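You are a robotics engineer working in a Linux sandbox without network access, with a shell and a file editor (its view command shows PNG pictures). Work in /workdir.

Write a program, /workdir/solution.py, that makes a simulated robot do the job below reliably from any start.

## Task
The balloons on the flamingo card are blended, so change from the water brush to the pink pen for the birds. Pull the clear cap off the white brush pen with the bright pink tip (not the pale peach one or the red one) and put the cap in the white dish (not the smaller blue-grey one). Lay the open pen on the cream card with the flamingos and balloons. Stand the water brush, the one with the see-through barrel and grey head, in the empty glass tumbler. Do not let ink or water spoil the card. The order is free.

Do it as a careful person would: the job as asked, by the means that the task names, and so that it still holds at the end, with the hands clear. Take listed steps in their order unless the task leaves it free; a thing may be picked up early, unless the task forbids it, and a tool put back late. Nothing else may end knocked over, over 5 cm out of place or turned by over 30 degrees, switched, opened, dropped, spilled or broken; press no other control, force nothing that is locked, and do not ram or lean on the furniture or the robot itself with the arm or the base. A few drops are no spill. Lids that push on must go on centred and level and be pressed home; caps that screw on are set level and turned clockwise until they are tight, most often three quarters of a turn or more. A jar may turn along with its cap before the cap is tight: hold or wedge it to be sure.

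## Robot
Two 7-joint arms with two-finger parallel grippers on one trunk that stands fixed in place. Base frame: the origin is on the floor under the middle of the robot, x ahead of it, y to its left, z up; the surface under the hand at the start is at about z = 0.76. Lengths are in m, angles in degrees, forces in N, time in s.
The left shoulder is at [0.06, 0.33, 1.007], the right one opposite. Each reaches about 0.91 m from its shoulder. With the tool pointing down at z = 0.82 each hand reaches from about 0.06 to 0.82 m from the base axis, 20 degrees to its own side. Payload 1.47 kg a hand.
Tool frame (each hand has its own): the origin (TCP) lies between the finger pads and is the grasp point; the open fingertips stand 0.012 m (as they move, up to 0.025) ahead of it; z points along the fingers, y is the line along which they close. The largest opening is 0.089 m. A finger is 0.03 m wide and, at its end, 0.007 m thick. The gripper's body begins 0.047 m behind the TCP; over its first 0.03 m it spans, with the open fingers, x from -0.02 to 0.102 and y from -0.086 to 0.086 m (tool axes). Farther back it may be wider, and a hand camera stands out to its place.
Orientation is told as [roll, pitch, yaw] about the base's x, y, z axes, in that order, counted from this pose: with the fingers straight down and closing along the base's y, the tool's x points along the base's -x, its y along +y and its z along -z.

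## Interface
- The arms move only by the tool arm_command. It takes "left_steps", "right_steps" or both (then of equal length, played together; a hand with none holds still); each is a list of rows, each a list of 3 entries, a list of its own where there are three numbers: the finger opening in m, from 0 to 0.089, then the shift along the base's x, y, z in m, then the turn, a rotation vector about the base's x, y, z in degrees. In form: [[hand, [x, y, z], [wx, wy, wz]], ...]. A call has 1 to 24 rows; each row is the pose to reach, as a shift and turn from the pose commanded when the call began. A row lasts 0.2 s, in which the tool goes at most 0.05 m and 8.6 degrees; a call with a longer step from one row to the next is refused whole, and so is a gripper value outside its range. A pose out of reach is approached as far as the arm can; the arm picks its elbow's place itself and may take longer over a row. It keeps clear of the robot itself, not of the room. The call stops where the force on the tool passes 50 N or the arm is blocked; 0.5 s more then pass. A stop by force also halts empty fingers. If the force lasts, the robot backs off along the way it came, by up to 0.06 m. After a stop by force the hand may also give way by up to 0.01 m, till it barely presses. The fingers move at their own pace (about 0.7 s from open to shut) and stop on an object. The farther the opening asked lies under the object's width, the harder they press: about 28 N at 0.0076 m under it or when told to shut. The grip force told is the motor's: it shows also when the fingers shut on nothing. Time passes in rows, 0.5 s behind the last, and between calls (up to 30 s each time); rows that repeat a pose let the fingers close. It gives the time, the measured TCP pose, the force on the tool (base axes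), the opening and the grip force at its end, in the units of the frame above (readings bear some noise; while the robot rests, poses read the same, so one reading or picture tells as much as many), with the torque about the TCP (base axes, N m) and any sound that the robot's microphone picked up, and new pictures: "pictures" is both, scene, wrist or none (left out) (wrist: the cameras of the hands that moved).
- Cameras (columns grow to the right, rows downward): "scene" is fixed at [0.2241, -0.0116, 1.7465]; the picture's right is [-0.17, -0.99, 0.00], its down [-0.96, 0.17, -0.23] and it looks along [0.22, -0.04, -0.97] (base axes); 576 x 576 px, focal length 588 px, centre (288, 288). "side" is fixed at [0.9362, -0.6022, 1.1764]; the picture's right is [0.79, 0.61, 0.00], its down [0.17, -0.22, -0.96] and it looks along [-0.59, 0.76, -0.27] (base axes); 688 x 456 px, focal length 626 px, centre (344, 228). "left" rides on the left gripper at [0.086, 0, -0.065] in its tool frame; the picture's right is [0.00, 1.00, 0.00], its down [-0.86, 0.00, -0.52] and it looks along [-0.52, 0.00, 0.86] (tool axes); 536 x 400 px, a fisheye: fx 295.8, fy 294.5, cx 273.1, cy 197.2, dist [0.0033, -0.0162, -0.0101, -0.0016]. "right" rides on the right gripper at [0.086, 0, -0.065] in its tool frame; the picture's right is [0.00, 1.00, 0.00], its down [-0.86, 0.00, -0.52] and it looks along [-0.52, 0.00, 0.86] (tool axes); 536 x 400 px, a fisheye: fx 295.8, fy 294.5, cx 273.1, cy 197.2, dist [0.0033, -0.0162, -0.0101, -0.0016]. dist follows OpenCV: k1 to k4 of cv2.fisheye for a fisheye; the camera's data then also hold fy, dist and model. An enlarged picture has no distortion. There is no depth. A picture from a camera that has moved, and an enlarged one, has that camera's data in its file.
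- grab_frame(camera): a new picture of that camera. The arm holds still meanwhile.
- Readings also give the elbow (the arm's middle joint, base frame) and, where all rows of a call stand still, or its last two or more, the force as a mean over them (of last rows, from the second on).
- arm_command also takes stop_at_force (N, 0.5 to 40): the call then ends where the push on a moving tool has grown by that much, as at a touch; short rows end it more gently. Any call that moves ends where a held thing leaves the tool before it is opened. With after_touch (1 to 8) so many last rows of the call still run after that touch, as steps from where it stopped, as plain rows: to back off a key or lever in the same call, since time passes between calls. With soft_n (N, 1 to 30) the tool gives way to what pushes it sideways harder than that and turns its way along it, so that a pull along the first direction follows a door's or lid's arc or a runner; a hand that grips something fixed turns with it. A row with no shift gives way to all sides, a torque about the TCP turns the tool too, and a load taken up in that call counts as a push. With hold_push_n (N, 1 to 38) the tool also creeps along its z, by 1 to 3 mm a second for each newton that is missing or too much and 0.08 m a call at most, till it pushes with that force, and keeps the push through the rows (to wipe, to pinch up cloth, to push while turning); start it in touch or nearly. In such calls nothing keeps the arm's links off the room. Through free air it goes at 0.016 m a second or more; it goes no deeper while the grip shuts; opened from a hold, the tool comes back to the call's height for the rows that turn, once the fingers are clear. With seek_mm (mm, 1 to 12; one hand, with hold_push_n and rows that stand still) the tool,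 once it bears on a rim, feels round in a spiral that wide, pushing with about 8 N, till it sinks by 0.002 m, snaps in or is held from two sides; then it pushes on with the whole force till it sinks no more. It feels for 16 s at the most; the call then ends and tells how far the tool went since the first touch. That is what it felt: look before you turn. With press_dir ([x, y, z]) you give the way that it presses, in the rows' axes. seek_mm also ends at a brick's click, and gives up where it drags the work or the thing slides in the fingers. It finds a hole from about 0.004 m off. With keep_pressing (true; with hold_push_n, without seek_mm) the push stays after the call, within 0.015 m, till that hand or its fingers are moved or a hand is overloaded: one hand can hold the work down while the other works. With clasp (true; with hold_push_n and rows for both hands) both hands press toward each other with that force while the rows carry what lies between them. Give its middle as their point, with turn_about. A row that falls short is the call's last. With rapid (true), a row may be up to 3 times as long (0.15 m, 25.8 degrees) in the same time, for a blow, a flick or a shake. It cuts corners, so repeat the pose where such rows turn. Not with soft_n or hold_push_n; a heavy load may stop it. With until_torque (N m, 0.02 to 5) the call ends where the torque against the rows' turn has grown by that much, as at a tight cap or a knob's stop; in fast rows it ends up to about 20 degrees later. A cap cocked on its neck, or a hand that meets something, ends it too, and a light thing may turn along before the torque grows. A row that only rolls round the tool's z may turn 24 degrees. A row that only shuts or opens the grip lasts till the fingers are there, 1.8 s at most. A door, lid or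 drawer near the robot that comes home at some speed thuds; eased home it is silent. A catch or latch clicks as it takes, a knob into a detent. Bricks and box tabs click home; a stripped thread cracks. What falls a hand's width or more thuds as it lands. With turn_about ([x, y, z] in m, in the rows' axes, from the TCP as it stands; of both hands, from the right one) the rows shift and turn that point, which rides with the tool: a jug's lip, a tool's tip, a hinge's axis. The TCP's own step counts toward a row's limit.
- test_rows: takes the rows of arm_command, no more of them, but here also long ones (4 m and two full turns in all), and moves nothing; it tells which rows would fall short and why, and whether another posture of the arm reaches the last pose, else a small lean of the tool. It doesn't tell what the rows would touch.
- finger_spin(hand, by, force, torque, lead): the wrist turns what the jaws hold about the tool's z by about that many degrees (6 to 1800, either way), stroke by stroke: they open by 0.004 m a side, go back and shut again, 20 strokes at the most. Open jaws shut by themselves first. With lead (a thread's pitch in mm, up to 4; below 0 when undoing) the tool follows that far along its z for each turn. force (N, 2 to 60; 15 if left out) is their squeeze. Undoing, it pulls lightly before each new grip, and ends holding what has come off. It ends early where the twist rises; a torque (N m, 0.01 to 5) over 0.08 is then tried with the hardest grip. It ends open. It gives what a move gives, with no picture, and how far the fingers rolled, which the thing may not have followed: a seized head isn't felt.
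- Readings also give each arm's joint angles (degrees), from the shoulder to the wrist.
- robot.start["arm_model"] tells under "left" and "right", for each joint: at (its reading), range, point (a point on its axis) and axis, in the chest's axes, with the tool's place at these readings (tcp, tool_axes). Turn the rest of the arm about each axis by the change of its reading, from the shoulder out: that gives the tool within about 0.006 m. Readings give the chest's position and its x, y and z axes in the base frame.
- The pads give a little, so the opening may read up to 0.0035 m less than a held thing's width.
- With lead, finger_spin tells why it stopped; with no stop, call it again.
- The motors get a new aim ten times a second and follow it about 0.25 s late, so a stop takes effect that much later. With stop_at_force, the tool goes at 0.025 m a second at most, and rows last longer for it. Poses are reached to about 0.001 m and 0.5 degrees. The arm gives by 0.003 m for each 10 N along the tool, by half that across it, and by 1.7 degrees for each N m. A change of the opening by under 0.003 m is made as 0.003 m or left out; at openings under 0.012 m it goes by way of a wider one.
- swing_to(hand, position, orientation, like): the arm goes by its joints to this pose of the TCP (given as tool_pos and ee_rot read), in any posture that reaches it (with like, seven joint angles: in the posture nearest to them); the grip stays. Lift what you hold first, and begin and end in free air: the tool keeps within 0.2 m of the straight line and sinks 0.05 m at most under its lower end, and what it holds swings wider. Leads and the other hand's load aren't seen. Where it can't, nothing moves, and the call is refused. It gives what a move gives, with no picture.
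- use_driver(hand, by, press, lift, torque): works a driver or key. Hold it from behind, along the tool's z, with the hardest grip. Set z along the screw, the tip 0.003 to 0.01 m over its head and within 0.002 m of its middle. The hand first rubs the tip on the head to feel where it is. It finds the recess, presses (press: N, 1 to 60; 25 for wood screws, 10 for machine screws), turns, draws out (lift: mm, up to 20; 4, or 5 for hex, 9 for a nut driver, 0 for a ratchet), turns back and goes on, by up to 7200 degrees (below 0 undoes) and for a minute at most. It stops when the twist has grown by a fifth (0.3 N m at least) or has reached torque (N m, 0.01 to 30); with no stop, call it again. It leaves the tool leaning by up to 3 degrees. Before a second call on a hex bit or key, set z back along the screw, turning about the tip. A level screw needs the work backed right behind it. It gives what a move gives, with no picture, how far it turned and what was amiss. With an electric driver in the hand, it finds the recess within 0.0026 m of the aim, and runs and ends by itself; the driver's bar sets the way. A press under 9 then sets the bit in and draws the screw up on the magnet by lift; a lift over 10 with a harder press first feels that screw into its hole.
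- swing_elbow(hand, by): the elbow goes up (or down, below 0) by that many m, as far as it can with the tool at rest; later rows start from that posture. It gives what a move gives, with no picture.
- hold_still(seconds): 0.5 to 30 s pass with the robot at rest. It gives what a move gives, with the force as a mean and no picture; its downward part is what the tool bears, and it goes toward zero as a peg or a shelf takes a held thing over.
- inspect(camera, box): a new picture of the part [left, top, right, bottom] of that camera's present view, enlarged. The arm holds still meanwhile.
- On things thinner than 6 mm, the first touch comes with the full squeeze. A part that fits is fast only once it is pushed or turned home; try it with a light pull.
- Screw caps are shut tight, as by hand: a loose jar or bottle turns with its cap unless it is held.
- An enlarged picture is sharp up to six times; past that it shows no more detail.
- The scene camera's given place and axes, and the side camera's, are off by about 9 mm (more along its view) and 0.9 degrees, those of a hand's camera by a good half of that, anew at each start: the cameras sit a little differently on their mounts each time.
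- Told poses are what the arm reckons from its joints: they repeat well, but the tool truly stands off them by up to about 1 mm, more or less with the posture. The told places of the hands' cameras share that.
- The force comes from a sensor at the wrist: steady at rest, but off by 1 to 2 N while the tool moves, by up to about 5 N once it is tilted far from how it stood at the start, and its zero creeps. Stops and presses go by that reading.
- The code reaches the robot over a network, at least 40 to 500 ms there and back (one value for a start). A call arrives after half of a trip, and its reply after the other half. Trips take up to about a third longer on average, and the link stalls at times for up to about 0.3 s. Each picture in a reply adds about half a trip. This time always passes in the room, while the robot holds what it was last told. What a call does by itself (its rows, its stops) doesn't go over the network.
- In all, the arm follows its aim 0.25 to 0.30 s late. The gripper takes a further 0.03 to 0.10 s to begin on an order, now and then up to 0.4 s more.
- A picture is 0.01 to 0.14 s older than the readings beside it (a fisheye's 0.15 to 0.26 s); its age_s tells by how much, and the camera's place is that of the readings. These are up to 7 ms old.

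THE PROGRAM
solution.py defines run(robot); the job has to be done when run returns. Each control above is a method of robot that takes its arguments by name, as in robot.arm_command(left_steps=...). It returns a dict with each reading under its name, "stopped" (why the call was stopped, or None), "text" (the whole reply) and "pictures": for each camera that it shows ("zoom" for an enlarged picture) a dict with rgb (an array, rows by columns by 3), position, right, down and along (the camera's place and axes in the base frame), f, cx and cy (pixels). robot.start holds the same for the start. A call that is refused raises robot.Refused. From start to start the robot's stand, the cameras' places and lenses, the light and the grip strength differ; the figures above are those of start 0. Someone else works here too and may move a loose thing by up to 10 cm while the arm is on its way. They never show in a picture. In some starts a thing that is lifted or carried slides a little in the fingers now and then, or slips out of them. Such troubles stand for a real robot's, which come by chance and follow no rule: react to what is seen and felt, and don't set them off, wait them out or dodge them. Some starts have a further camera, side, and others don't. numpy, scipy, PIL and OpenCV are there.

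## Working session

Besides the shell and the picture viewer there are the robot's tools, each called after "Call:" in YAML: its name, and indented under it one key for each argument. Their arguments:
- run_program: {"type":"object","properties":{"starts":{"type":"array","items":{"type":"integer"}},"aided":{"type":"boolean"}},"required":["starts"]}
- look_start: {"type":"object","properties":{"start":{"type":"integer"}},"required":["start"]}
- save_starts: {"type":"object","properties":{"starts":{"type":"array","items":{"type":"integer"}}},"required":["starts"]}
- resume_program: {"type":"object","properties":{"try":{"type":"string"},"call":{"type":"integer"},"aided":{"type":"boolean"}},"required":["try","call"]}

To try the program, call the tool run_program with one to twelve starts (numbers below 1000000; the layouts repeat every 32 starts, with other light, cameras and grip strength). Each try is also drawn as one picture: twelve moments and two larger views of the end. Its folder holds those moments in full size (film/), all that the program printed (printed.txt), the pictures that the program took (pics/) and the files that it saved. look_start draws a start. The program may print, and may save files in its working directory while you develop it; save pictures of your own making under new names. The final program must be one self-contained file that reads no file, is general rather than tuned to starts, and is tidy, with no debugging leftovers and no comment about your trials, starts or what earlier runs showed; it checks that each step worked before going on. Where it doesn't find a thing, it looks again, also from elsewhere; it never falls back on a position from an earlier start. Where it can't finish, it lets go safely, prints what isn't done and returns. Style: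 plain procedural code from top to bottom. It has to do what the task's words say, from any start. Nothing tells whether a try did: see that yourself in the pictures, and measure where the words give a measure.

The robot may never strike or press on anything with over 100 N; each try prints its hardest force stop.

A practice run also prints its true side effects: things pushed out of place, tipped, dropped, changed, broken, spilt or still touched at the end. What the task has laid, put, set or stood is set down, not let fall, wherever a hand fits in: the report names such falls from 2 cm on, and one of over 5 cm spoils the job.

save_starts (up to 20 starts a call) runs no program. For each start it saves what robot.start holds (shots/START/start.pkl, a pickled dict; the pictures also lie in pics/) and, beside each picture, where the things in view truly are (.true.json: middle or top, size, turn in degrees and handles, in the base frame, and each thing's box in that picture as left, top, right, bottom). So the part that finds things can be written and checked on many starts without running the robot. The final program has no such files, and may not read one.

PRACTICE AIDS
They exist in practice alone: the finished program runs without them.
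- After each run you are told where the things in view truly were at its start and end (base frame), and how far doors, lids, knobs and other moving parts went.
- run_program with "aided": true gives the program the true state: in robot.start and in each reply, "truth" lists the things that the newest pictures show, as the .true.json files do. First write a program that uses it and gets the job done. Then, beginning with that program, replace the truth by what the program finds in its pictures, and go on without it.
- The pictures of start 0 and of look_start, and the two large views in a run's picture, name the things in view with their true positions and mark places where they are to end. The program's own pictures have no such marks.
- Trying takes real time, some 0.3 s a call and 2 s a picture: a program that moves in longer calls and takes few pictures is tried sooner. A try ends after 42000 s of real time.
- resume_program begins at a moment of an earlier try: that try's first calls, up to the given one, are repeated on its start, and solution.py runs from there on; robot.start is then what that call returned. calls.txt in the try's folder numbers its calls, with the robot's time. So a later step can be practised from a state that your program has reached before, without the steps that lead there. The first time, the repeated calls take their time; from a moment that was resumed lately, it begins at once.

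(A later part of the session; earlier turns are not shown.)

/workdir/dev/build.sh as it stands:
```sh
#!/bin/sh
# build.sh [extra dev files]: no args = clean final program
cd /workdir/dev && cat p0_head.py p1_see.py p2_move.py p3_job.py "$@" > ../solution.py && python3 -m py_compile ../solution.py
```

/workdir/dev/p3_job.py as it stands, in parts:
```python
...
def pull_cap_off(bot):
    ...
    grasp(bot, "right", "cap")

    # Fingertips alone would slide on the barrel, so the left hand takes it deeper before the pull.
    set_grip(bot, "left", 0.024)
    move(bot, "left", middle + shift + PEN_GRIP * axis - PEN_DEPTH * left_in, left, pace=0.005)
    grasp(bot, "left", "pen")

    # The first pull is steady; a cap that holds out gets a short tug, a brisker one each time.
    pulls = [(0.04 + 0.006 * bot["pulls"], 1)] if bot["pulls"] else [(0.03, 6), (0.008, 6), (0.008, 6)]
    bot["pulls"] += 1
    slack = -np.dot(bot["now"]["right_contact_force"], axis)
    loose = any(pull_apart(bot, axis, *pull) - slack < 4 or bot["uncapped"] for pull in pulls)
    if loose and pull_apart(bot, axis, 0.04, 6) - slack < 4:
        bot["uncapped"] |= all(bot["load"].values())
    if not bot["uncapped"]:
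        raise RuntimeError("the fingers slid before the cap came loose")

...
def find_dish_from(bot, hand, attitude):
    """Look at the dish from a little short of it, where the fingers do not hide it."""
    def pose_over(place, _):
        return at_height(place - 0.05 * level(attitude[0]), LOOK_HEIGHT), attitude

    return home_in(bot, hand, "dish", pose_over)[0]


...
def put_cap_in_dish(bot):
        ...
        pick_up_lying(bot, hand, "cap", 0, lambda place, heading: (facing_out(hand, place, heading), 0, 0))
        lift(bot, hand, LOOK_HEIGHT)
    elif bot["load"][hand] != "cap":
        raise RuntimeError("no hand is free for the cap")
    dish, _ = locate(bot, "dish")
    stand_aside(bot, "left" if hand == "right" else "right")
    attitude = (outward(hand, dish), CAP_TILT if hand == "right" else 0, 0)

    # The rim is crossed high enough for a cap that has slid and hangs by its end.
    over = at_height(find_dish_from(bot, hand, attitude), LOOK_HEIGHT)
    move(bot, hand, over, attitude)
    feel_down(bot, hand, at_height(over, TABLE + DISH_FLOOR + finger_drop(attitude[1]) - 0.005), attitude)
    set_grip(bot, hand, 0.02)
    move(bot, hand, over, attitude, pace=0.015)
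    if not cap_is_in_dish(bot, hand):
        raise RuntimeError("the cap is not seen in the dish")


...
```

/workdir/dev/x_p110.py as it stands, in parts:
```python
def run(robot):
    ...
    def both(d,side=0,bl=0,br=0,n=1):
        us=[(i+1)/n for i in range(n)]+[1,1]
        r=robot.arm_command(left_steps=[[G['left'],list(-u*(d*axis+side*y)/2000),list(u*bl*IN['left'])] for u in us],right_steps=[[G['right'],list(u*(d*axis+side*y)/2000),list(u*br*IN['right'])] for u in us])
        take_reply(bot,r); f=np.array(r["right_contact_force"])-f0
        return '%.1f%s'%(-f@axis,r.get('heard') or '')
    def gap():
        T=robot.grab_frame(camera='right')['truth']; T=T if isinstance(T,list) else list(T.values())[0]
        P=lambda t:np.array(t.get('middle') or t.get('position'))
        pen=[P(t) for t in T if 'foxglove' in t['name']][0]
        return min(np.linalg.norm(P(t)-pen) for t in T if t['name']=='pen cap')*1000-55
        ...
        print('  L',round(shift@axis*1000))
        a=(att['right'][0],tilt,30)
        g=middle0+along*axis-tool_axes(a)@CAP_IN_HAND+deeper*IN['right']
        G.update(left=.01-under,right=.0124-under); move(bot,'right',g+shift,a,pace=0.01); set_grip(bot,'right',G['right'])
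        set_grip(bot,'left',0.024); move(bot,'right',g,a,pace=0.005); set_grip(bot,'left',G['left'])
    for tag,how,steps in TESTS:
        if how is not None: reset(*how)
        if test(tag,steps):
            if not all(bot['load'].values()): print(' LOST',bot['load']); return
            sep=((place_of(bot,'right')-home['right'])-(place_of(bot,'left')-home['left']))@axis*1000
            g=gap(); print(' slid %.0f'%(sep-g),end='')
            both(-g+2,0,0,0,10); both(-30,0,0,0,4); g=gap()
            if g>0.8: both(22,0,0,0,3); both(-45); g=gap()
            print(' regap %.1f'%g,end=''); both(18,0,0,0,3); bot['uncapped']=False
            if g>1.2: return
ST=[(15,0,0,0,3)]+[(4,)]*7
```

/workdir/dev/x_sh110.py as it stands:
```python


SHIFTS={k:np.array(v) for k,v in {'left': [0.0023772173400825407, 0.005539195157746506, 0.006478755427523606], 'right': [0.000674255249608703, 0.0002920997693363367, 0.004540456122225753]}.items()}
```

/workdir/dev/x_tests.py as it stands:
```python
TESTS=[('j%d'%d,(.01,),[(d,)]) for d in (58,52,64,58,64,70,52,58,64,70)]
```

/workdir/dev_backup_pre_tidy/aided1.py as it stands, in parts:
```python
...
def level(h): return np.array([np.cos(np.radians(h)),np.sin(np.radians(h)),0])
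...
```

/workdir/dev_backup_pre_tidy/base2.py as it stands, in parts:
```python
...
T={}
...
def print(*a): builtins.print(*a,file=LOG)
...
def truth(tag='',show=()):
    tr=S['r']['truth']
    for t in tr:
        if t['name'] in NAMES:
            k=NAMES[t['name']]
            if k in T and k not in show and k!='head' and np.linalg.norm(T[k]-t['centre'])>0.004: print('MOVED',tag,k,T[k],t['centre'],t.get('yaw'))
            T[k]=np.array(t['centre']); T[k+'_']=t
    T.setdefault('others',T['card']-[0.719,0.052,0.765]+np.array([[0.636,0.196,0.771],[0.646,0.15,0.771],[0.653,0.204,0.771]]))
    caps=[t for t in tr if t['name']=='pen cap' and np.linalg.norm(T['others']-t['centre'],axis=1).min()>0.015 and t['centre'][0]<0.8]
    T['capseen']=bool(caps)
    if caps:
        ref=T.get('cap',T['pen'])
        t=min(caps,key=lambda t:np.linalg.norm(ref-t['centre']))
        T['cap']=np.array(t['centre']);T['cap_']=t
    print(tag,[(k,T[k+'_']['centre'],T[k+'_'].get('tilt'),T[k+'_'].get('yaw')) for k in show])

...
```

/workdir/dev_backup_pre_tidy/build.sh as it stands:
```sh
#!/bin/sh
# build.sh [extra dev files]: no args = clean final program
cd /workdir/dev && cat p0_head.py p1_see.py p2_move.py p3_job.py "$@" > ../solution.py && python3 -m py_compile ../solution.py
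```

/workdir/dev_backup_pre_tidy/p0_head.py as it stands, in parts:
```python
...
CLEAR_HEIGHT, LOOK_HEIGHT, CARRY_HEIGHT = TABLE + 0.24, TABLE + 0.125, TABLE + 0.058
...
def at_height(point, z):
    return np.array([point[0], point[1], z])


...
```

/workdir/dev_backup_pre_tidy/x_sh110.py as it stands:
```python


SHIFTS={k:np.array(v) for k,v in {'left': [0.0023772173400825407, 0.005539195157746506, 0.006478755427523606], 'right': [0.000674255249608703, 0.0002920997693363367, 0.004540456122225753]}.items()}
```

```bash
cd /workdir && sed -n 57,64p dev/base2.py; python3 - <<'EOF'
s=open("dev/x_p110.py").read()
s=s.replace("T=T if isinstance(T,list) else list(T.values())[0]","T=T if isinstance(T,list) else T['things']").replace("t.get('middle') or t.get('position')","t['centre']")
s=s.replace("""            both(-g+2,0,0,0,10); both(-30,0,0,0,4); g=gap()
            if g>0.8: both(22,0,0,0,3); both(-45); g=gap()
            print(' regap %.1f'%g,end=''); both(18,0,0,0,3); bot['uncapped']=False
            if g>1.2: return
""","""            a=both(-g+2,0,0,0,10); b=both(-30,0,0,0,4); g=gap()
            print(' re',a,b,'%.1f'%g,end=''); both(18,0,0,0,3); bot['uncapped']=False
            if g>1.8: return
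""")
open("dev/x_p110.py","w").write(s)
EOF
dev/build.sh x_sh110.py x_p110.py x_tests.py
```

```text
def truth(tag='',show=()):
    tr=S['r']['truth']
    for t in tr:
        if t['name'] in NAMES:
            k=NAMES[t['name']]
            if k in T and k not in show and k!='head' and np.linalg.norm(T[k]-t['centre'])>0.004: print('MOVED',tag,k,T[k],t['centre'],t.get('yaw'))
            T[k]=np.array(t['centre']); T[k+'_']=t
    T.setdefault('others',T['card']-[0.719,0.052,0.765]+np.array([[0.636,0.196,0.771],[0.646,0.15,0.771],[0.653,0.204,0.771]]))
```

Call:
resume_program:
  try: "047_start110"
  call: 66
  aided: true

```text
start 110: the program ran to its end; ended at 149 s after 12 calls; force stops 0; side effects: pen foxglove is still touched; pen foxglove/cap is still touched; picture: runs/048_start110/film.png
truly, at the start (base frame, m): foxglove brush pen middle [0.434, 0.094, 0.765], turned -90.0 degrees; flamingo card middle [0.769, 0.052, 0.765], its own corners [[0.707, 0.085, 0.765], [0.718, 0.003, 0.765], [0.83, 0.019, 0.765], [0.819, 0.1, 0.765]], 100% lying open; water brush middle [0.665, -0.055, 0.813], turned -90.0 degrees; tumbler middle [0.525, -0.14, 0.806], turned -90.0 degrees; brush head middle [0.665, -0.055, 0.881], turned -90.0 degrees; pen cap middle [0.38, 0.105, 0.766], turned -90.0 degrees; bead dish middle [0.525, 0.26, 0.776], turned -90.0 degrees; blank white card middle [0.667, -0.216, 0.765], its own corners [[0.625, -0.272, 0.765], [0.707, -0.273, 0.765], [0.709, -0.16, 0.765], [0.627, -0.159, 0.765]], 100% lying open; sponge middle [0.68, -0.375, 0.776]
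truly, at the end (base frame, m): foxglove brush pen middle [0.509, 0.095, 0.797], turned 116.0 degrees; flamingo card middle [0.769, 0.052, 0.765], its own corners [[0.707, 0.085, 0.765], [0.718, 0.003, 0.765], [0.83, 0.019, 0.765], [0.819, 0.1, 0.765]], 100% lying open; water brush middle [0.524, -0.141, 0.82], turned -90.0 degrees; tumbler middle [0.525, -0.14, 0.806], turned -90.0 degrees; pen cap middle [0.428, 0.06, 0.796], turned 113.0 degrees; bead dish middle [0.525, 0.26, 0.776], turned -90.0 degrees; pen cap middle [0.696, 0.15, 0.771], turned -103.0 degrees; pen cap middle [0.686, 0.196, 0.771], turned -105.0 degrees; pen cap middle [0.703, 0.204, 0.771], turned 72.0 degrees; harbour brush pen middle [0.739, 0.18, 0.77], turned -105.0 degrees; brush head middle [0.524, -0.141, 0.888], turned -90.0 degrees; melon brush pen middle [0.749, 0.136, 0.77], turned -103.0 degrees; lagoon brush pen middle [0.756, 0.187, 0.77], turned 72.0 degrees; blue card middle [0.685, 0.335, 0.76], its own corners [[0.626, 0.372, 0.76], [0.631, 0.29, 0.76], [0.744, 0.298, 0.76], [0.739, 0.38, 0.76]], 100% lying open; glass craft mat middle [0.8, -0.021, 0.762], turned -90.0 degrees; terry cloth middle [0.794, -0.118, 0.772], its own corners [[0.806, -0.023, 0.768], [0.779, -0.169, 0.768], [0.781, -0.252, 0.772], [0.754, -0.041, 0.781]], 52% lying open
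grip 20.6 21.0 0.0101 0.0125 [ 0.5 -0.6 -0.3]
  L 0
j58 g17.7 0.3pop o12.1 LOST {'left': None, 'right': None}
```

```bash
cd /workdir && sed -i "s/if not all(bot\['load'\].values()):/if min(bot['now'][h+'_opening'] for h in SIDE)<.004:/" dev/x_p110.py && dev/build.sh x_sh110.py x_p110.py x_tests.py
```

```text
(no output)
```

Call:
resume_program:
  try: "047_start110"
  call: 66
  aided: true

```text
start 110: the program ran to its end; ended at 338 s after 125 calls; force stops 0; side effects: pen foxglove is still touched; picture: runs/049_start110/film.png
truly, at the start (base frame, m): foxglove brush pen middle [0.434, 0.094, 0.765], turned -90.0 degrees; flamingo card middle [0.769, 0.052, 0.765], its own corners [[0.707, 0.085, 0.765], [0.718, 0.003, 0.765], [0.83, 0.019, 0.765], [0.819, 0.1, 0.765]], 100% lying open; water brush middle [0.665, -0.055, 0.813], turned -90.0 degrees; tumbler middle [0.525, -0.14, 0.806], turned -90.0 degrees; brush head middle [0.665, -0.055, 0.881], turned -90.0 degrees; pen cap middle [0.38, 0.105, 0.766], turned -90.0 degrees; bead dish middle [0.525, 0.26, 0.776], turned -90.0 degrees; blank white card middle [0.667, -0.216, 0.765], its own corners [[0.625, -0.272, 0.765], [0.707, -0.273, 0.765], [0.709, -0.16, 0.765], [0.627, -0.159, 0.765]], 100% lying open; sponge middle [0.68, -0.375, 0.776]
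truly, at the end (base frame, m): foxglove brush pen middle [0.51, 0.096, 0.798], turned 114.0 degrees; flamingo card middle [0.769, 0.052, 0.765], its own corners [[0.707, 0.085, 0.765], [0.718, 0.003, 0.765], [0.83, 0.019, 0.765], [0.819, 0.1, 0.765]], 100% lying open; water brush middle [0.524, -0.141, 0.82], turned -90.0 degrees; tumbler middle [0.525, -0.14, 0.806], turned -90.0 degrees; pen cap middle [0.393, 0.118, 0.765], turned -43.0 degrees; bead dish middle [0.525, 0.26, 0.776], turned -90.0 degrees; pen cap middle [0.696, 0.15, 0.771], turned -103.0 degrees; pen cap middle [0.686, 0.196, 0.771], turned -105.0 degrees; pen cap middle [0.703, 0.204, 0.771], turned 72.0 degrees; harbour brush pen middle [0.739, 0.18, 0.77], turned -105.0 degrees; melon brush pen middle [0.749, 0.136, 0.77], turned -103.0 degrees; brush head middle [0.524, -0.141, 0.888], turned -90.0 degrees; lagoon brush pen middle [0.756, 0.187, 0.77], turned 72.0 degrees; blue card middle [0.685, 0.335, 0.76], its own corners [[0.626, 0.372, 0.76], [0.631, 0.29, 0.76], [0.744, 0.298, 0.76], [0.739, 0.38, 0.76]], 100% lying open; glass craft mat middle [0.8, -0.021, 0.762], turned -90.0 degrees; terry cloth middle [0.794, -0.118, 0.772], its own corners [[0.806, -0.023, 0.768], [0.779, -0.169, 0.768], [0.781, -0.252, 0.772], [0.754, -0.041, 0.781]], 52% lying open
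grip 20.6 21.0 0.0101 0.0125 [ 0.5 -0.6 -0.3]
  L 0
j58 g18.2 0.1pop o12.5 slid 4 re 0.3 -10.4 0.5  L 1
j52 g19.7 0.6 o12.1  L -3
j64 g0.0 0.5 o1.6  L 9
j58 g0.1 0.8 o1.6  L 5
j64 g0.2 0.7 o1.2  L 8
j70 g0.0 0.4 o2.7  L 7
j52 g0.1 0.7 o2.0  L 7
j58 g0.0 0.6 o1.6  L 6
j64 g0.1 0.3 o3.1  L 7
j70 g0.0 0.6 o2.3
```

```bash
cd /workdir
sed -i 's/pulls = \[(0.04 + 0.006 \* bot\["pulls"\], 1)\]/pulls = [(0.054 + 0.004 * bot["pulls"], 1)]/' dev/p3_job.py && grep -n 'pulls = ' dev/p3_job.py
cat > dev/x_end.py <<'EOF'

PEN_CAP=0.078
EOF
dev/build.sh trace.py x_end.py
```

```text
152:    pulls = [(0.054 + 0.004 * bot["pulls"], 1)] if bot["pulls"] else [(0.03, 6), (0.008, 6), (0.008, 6)]
```

Call:
run_program:
  starts: [203,208]
  aided: true

```text
start 203: the program ran to its end; ended at 169 s after 98 calls; force stops 0; side effects: none; picture: runs/050_start203/film.png
truly, at the start (base frame, m): foxglove brush pen middle [0.434, 0.044, 0.765], turned -90.0 degrees; flamingo card middle [0.769, 0.002, 0.765], its own corners [[0.707, 0.035, 0.765], [0.718, -0.047, 0.765], [0.83, -0.031, 0.765], [0.819, 0.05, 0.765]], 100% lying open; water brush middle [0.665, -0.105, 0.813], turned -90.0 degrees; tumbler middle [0.525, -0.19, 0.806], turned -90.0 degrees; pen cap middle [0.38, 0.055, 0.766], turned -90.0 degrees; bead dish middle [0.525, 0.21, 0.776], turned -90.0 degrees; brush head middle [0.665, -0.105, 0.881], turned -90.0 degrees; pen cap middle [0.686, 0.146, 0.771], turned -105.0 degrees; pen cap middle [0.696, 0.1, 0.771], turned -103.0 degrees
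truly, at the end (base frame, m): foxglove brush pen middle [0.768, 0.006, 0.77], turned 100.0 degrees; flamingo card middle [0.769, 0.002, 0.765], its own corners [[0.707, 0.035, 0.765], [0.718, -0.047, 0.765], [0.83, -0.031, 0.765], [0.819, 0.05, 0.765]], 100% lying open; water brush middle [0.523, -0.189, 0.82], turned -89.0 degrees; tumbler middle [0.525, -0.19, 0.806], turned -90.0 degrees; gift box lid middle [0.685, 0.43, 0.788], turned -94.0 degrees; sponge middle [0.68, -0.425, 0.776]; gift box middle [0.685, 0.43, 0.776], turned -94.0 degrees; brush head middle [0.523, -0.189, 0.888], turned -89.0 degrees; pen cap middle [0.543, 0.231, 0.786], turned 173.0 degrees; measuring jug middle [0.82, 0.68, 0.832], turned 10.0 degrees; bead dish middle [0.525, 0.21, 0.776], turned -91.0 degrees

start 208: the program ran to its end; ended at 170 s after 98 calls; force stops 0; side effects: none; picture: runs/050_start208/film.png
truly, at the start (base frame, m): foxglove brush pen middle [0.434, 0.044, 0.765], turned -90.0 degrees; flamingo card middle [0.769, 0.002, 0.765], its own corners [[0.707, 0.035, 0.765], [0.718, -0.047, 0.765], [0.83, -0.031, 0.765], [0.819, 0.05, 0.765]], 100% lying open; water brush middle [0.665, -0.105, 0.813], turned -90.0 degrees; tumbler middle [0.525, -0.19, 0.806], turned -90.0 degrees; pen cap middle [0.38, 0.055, 0.766], turned -90.0 degrees; bead dish middle [0.525, 0.21, 0.776], turned -90.0 degrees; brush head middle [0.665, -0.105, 0.881], turned -90.0 degrees; pen cap middle [0.686, 0.146, 0.771], turned -105.0 degrees; pen cap middle [0.696, 0.1, 0.771], turned -103.0 degrees; pen cap middle [0.703, 0.154, 0.771], turned 72.0 degrees
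truly, at the end (base frame, m): foxglove brush pen middle [0.769, 0.002, 0.77], turned -171.0 degrees; flamingo card middle [0.769, 0.002, 0.765], its own corners [[0.707, 0.035, 0.765], [0.718, -0.046, 0.765], [0.83, -0.031, 0.765], [0.819, 0.05, 0.765]], 100% lying open; water brush middle [0.525, -0.191, 0.82], turned -90.0 degrees; tumbler middle [0.525, -0.19, 0.806], turned -90.0 degrees; gift box lid middle [0.685, 0.43, 0.788], turned -94.0 degrees; sponge middle [0.68, -0.425, 0.776]; gift box middle [0.685, 0.43, 0.776], turned -94.0 degrees; brush head middle [0.525, -0.191, 0.888], turned -90.0 degrees; pen cap middle [0.54, 0.229, 0.785], turned 172.0 degrees; bead dish middle [0.526, 0.21, 0.776], turned -89.0 degrees
```

```bash
cd /workdir
python3 - <<'EOF'
def sub(path, old, new):
    s = open(path).read()
    assert s.count(old) == 1, (path, old, s.count(old))
    open(path, "w").write(s.replace(old, new))
sub("dev/p3_job.py", '''    # The rim is crossed high enough for a cap that has slid and hangs by its end.
    over = at_height(find_dish_from(bot, hand, attitude), LOOK_HEIGHT)
''', '''    # A cap that was tugged sticks out ahead of the fingers. The rim is crossed high enough for one that hangs down.
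    ahead = 0.012 if hand == "right" and bot["pulls"] > 1 else 0
    over = at_height(find_dish_from(bot, hand, attitude) - ahead * level(attitude[0]), LOOK_HEIGHT)
''')
EOF
cat > dev/x_end.py <<'EOF'

_pco=pull_cap_off
def pull_cap_off(bot):
    global PEN_CAP
    bot['pulls']=max(bot['pulls'],3)
    if bot['places']['tumbler'][0][0]>0.5: PEN_CAP=0.076
    return _pco(bot)
EOF
dev/build.sh trace.py x_end.py
```

```text
(no output)
```

Call:
run_program:
  starts: [203,204]
  aided: true

```text
start 203: the program ran to its end; ended at 172 s after 98 calls; force stops 0; side effects: none; picture: runs/051_start203/film.png
truly, at the start (base frame, m): foxglove brush pen middle [0.434, 0.044, 0.765], turned -90.0 degrees; flamingo card middle [0.769, 0.002, 0.765], its own corners [[0.707, 0.035, 0.765], [0.718, -0.047, 0.765], [0.83, -0.031, 0.765], [0.819, 0.05, 0.765]], 100% lying open; water brush middle [0.665, -0.105, 0.813], turned -90.0 degrees; tumbler middle [0.525, -0.19, 0.806], turned -90.0 degrees; pen cap middle [0.38, 0.055, 0.766], turned -90.0 degrees; bead dish middle [0.525, 0.21, 0.776], turned -90.0 degrees; brush head middle [0.665, -0.105, 0.881], turned -90.0 degrees; pen cap middle [0.686, 0.146, 0.771], turned -105.0 degrees; pen cap middle [0.696, 0.1, 0.771], turned -103.0 degrees
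truly, at the end (base frame, m): foxglove brush pen middle [0.769, 0.005, 0.77], turned 100.0 degrees; flamingo card middle [0.769, 0.002, 0.765], its own corners [[0.707, 0.034, 0.765], [0.718, -0.047, 0.765], [0.83, -0.031, 0.765], [0.819, 0.05, 0.765]], 100% lying open; water brush middle [0.524, -0.19, 0.82], turned -89.0 degrees; tumbler middle [0.525, -0.19, 0.806], turned -90.0 degrees; gift box lid middle [0.685, 0.43, 0.788], turned -94.0 degrees; sponge middle [0.68, -0.425, 0.776]; gift box middle [0.685, 0.43, 0.776], turned -94.0 degrees; brush head middle [0.524, -0.19, 0.888], turned -89.0 degrees; pen cap middle [0.529, 0.216, 0.772], turned 142.0 degrees; measuring jug middle [0.82, 0.68, 0.832], turned 10.0 degrees; bead dish middle [0.525, 0.21, 0.776], turned -90.0 degrees

start 204: the program ran to its end; ended at 183 s after 98 calls; force stops 0; side effects: none; picture: runs/051_start204/film.png
truly, at the start (base frame, m): foxglove brush pen middle [0.384, 0.044, 0.765], turned -90.0 degrees; flamingo card middle [0.719, 0.002, 0.765], its own corners [[0.657, 0.035, 0.765], [0.668, -0.046, 0.765], [0.78, -0.031, 0.765], [0.769, 0.05, 0.765]], 100% lying open; water brush middle [0.615, -0.105, 0.813], turned -90.0 degrees; tumbler middle [0.475, -0.19, 0.806], turned -90.0 degrees; brush head middle [0.615, -0.105, 0.881], turned -90.0 degrees; pen cap middle [0.33, 0.055, 0.766], turned -90.0 degrees; bead dish middle [0.475, 0.21, 0.776], turned -90.0 degrees; blank white card middle [0.617, -0.266, 0.765], its own corners [[0.575, -0.322, 0.765], [0.657, -0.323, 0.765], [0.659, -0.21, 0.765], [0.577, -0.209, 0.765]], 100% lying open
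truly, at the end (base frame, m): foxglove brush pen middle [0.721, 0.002, 0.77], turned -148.0 degrees; flamingo card middle [0.718, 0.002, 0.765], its own corners [[0.657, 0.035, 0.765], [0.668, -0.046, 0.765], [0.78, -0.031, 0.765], [0.769, 0.05, 0.765]], 100% lying open; water brush middle [0.471, -0.19, 0.82], turned -90.0 degrees; tumbler middle [0.475, -0.19, 0.806], turned -90.0 degrees; gift box lid middle [0.635, 0.43, 0.788], turned -94.0 degrees; sponge middle [0.63, -0.425, 0.776]; gift box middle [0.635, 0.43, 0.776], turned -94.0 degrees; brush head middle [0.471, -0.19, 0.888], turned -90.0 degrees; embossing folder middle [0.771, -0.7, 0.813], turned to -0.0 degrees (shut 0.0, open 104.0); press bed middle [0.775, -0.7, 0.807], slid to 0.0 (shut 0.0, open 0.235); blue card middle [0.635, 0.285, 0.76], its own corners [[0.576, 0.322, 0.76], [0.581, 0.24, 0.76], [0.694, 0.248, 0.76], [0.689, 0.33, 0.76]], 100% lying open; blank white card middle [0.617, -0.266, 0.765], its own corners [[0.575, -0.322, 0.765], [0.657, -0.323, 0.765], [0.659, -0.21, 0.765], [0.577, -0.209, 0.765]], 100% lying open; bead dish middle [0.475, 0.21, 0.776], turned -90.0 degrees; pen cap middle [0.471, 0.205, 0.772], turned 145.0 degrees; ink mixing dish middle [0.755, -0.385, 0.773], turned -90.0 degrees
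truly, parts that move: embossing folder turns from 0 (shut) to 104 (open) degrees: -0 at the start, -0 to -0 on the way, -0 at the end; press bed slides from 0 (shut) to 235 (open) mm: 0 at the start, 0 to 0 on the way, 0 at the end
```

```bash
cd /workdir && dev/build.sh && cp solution.py solution_v52.py; awk 'length > 120 {print FILENAME": "FNR": "length}' solution.py; grep -c "DEV\|_log\|pickle" solution.py; wc -l solution.py; md5sum solution.py
```

```text
0
846 solution.py
d7397b13fbcb05731641925b0b51c512  solution.py
```

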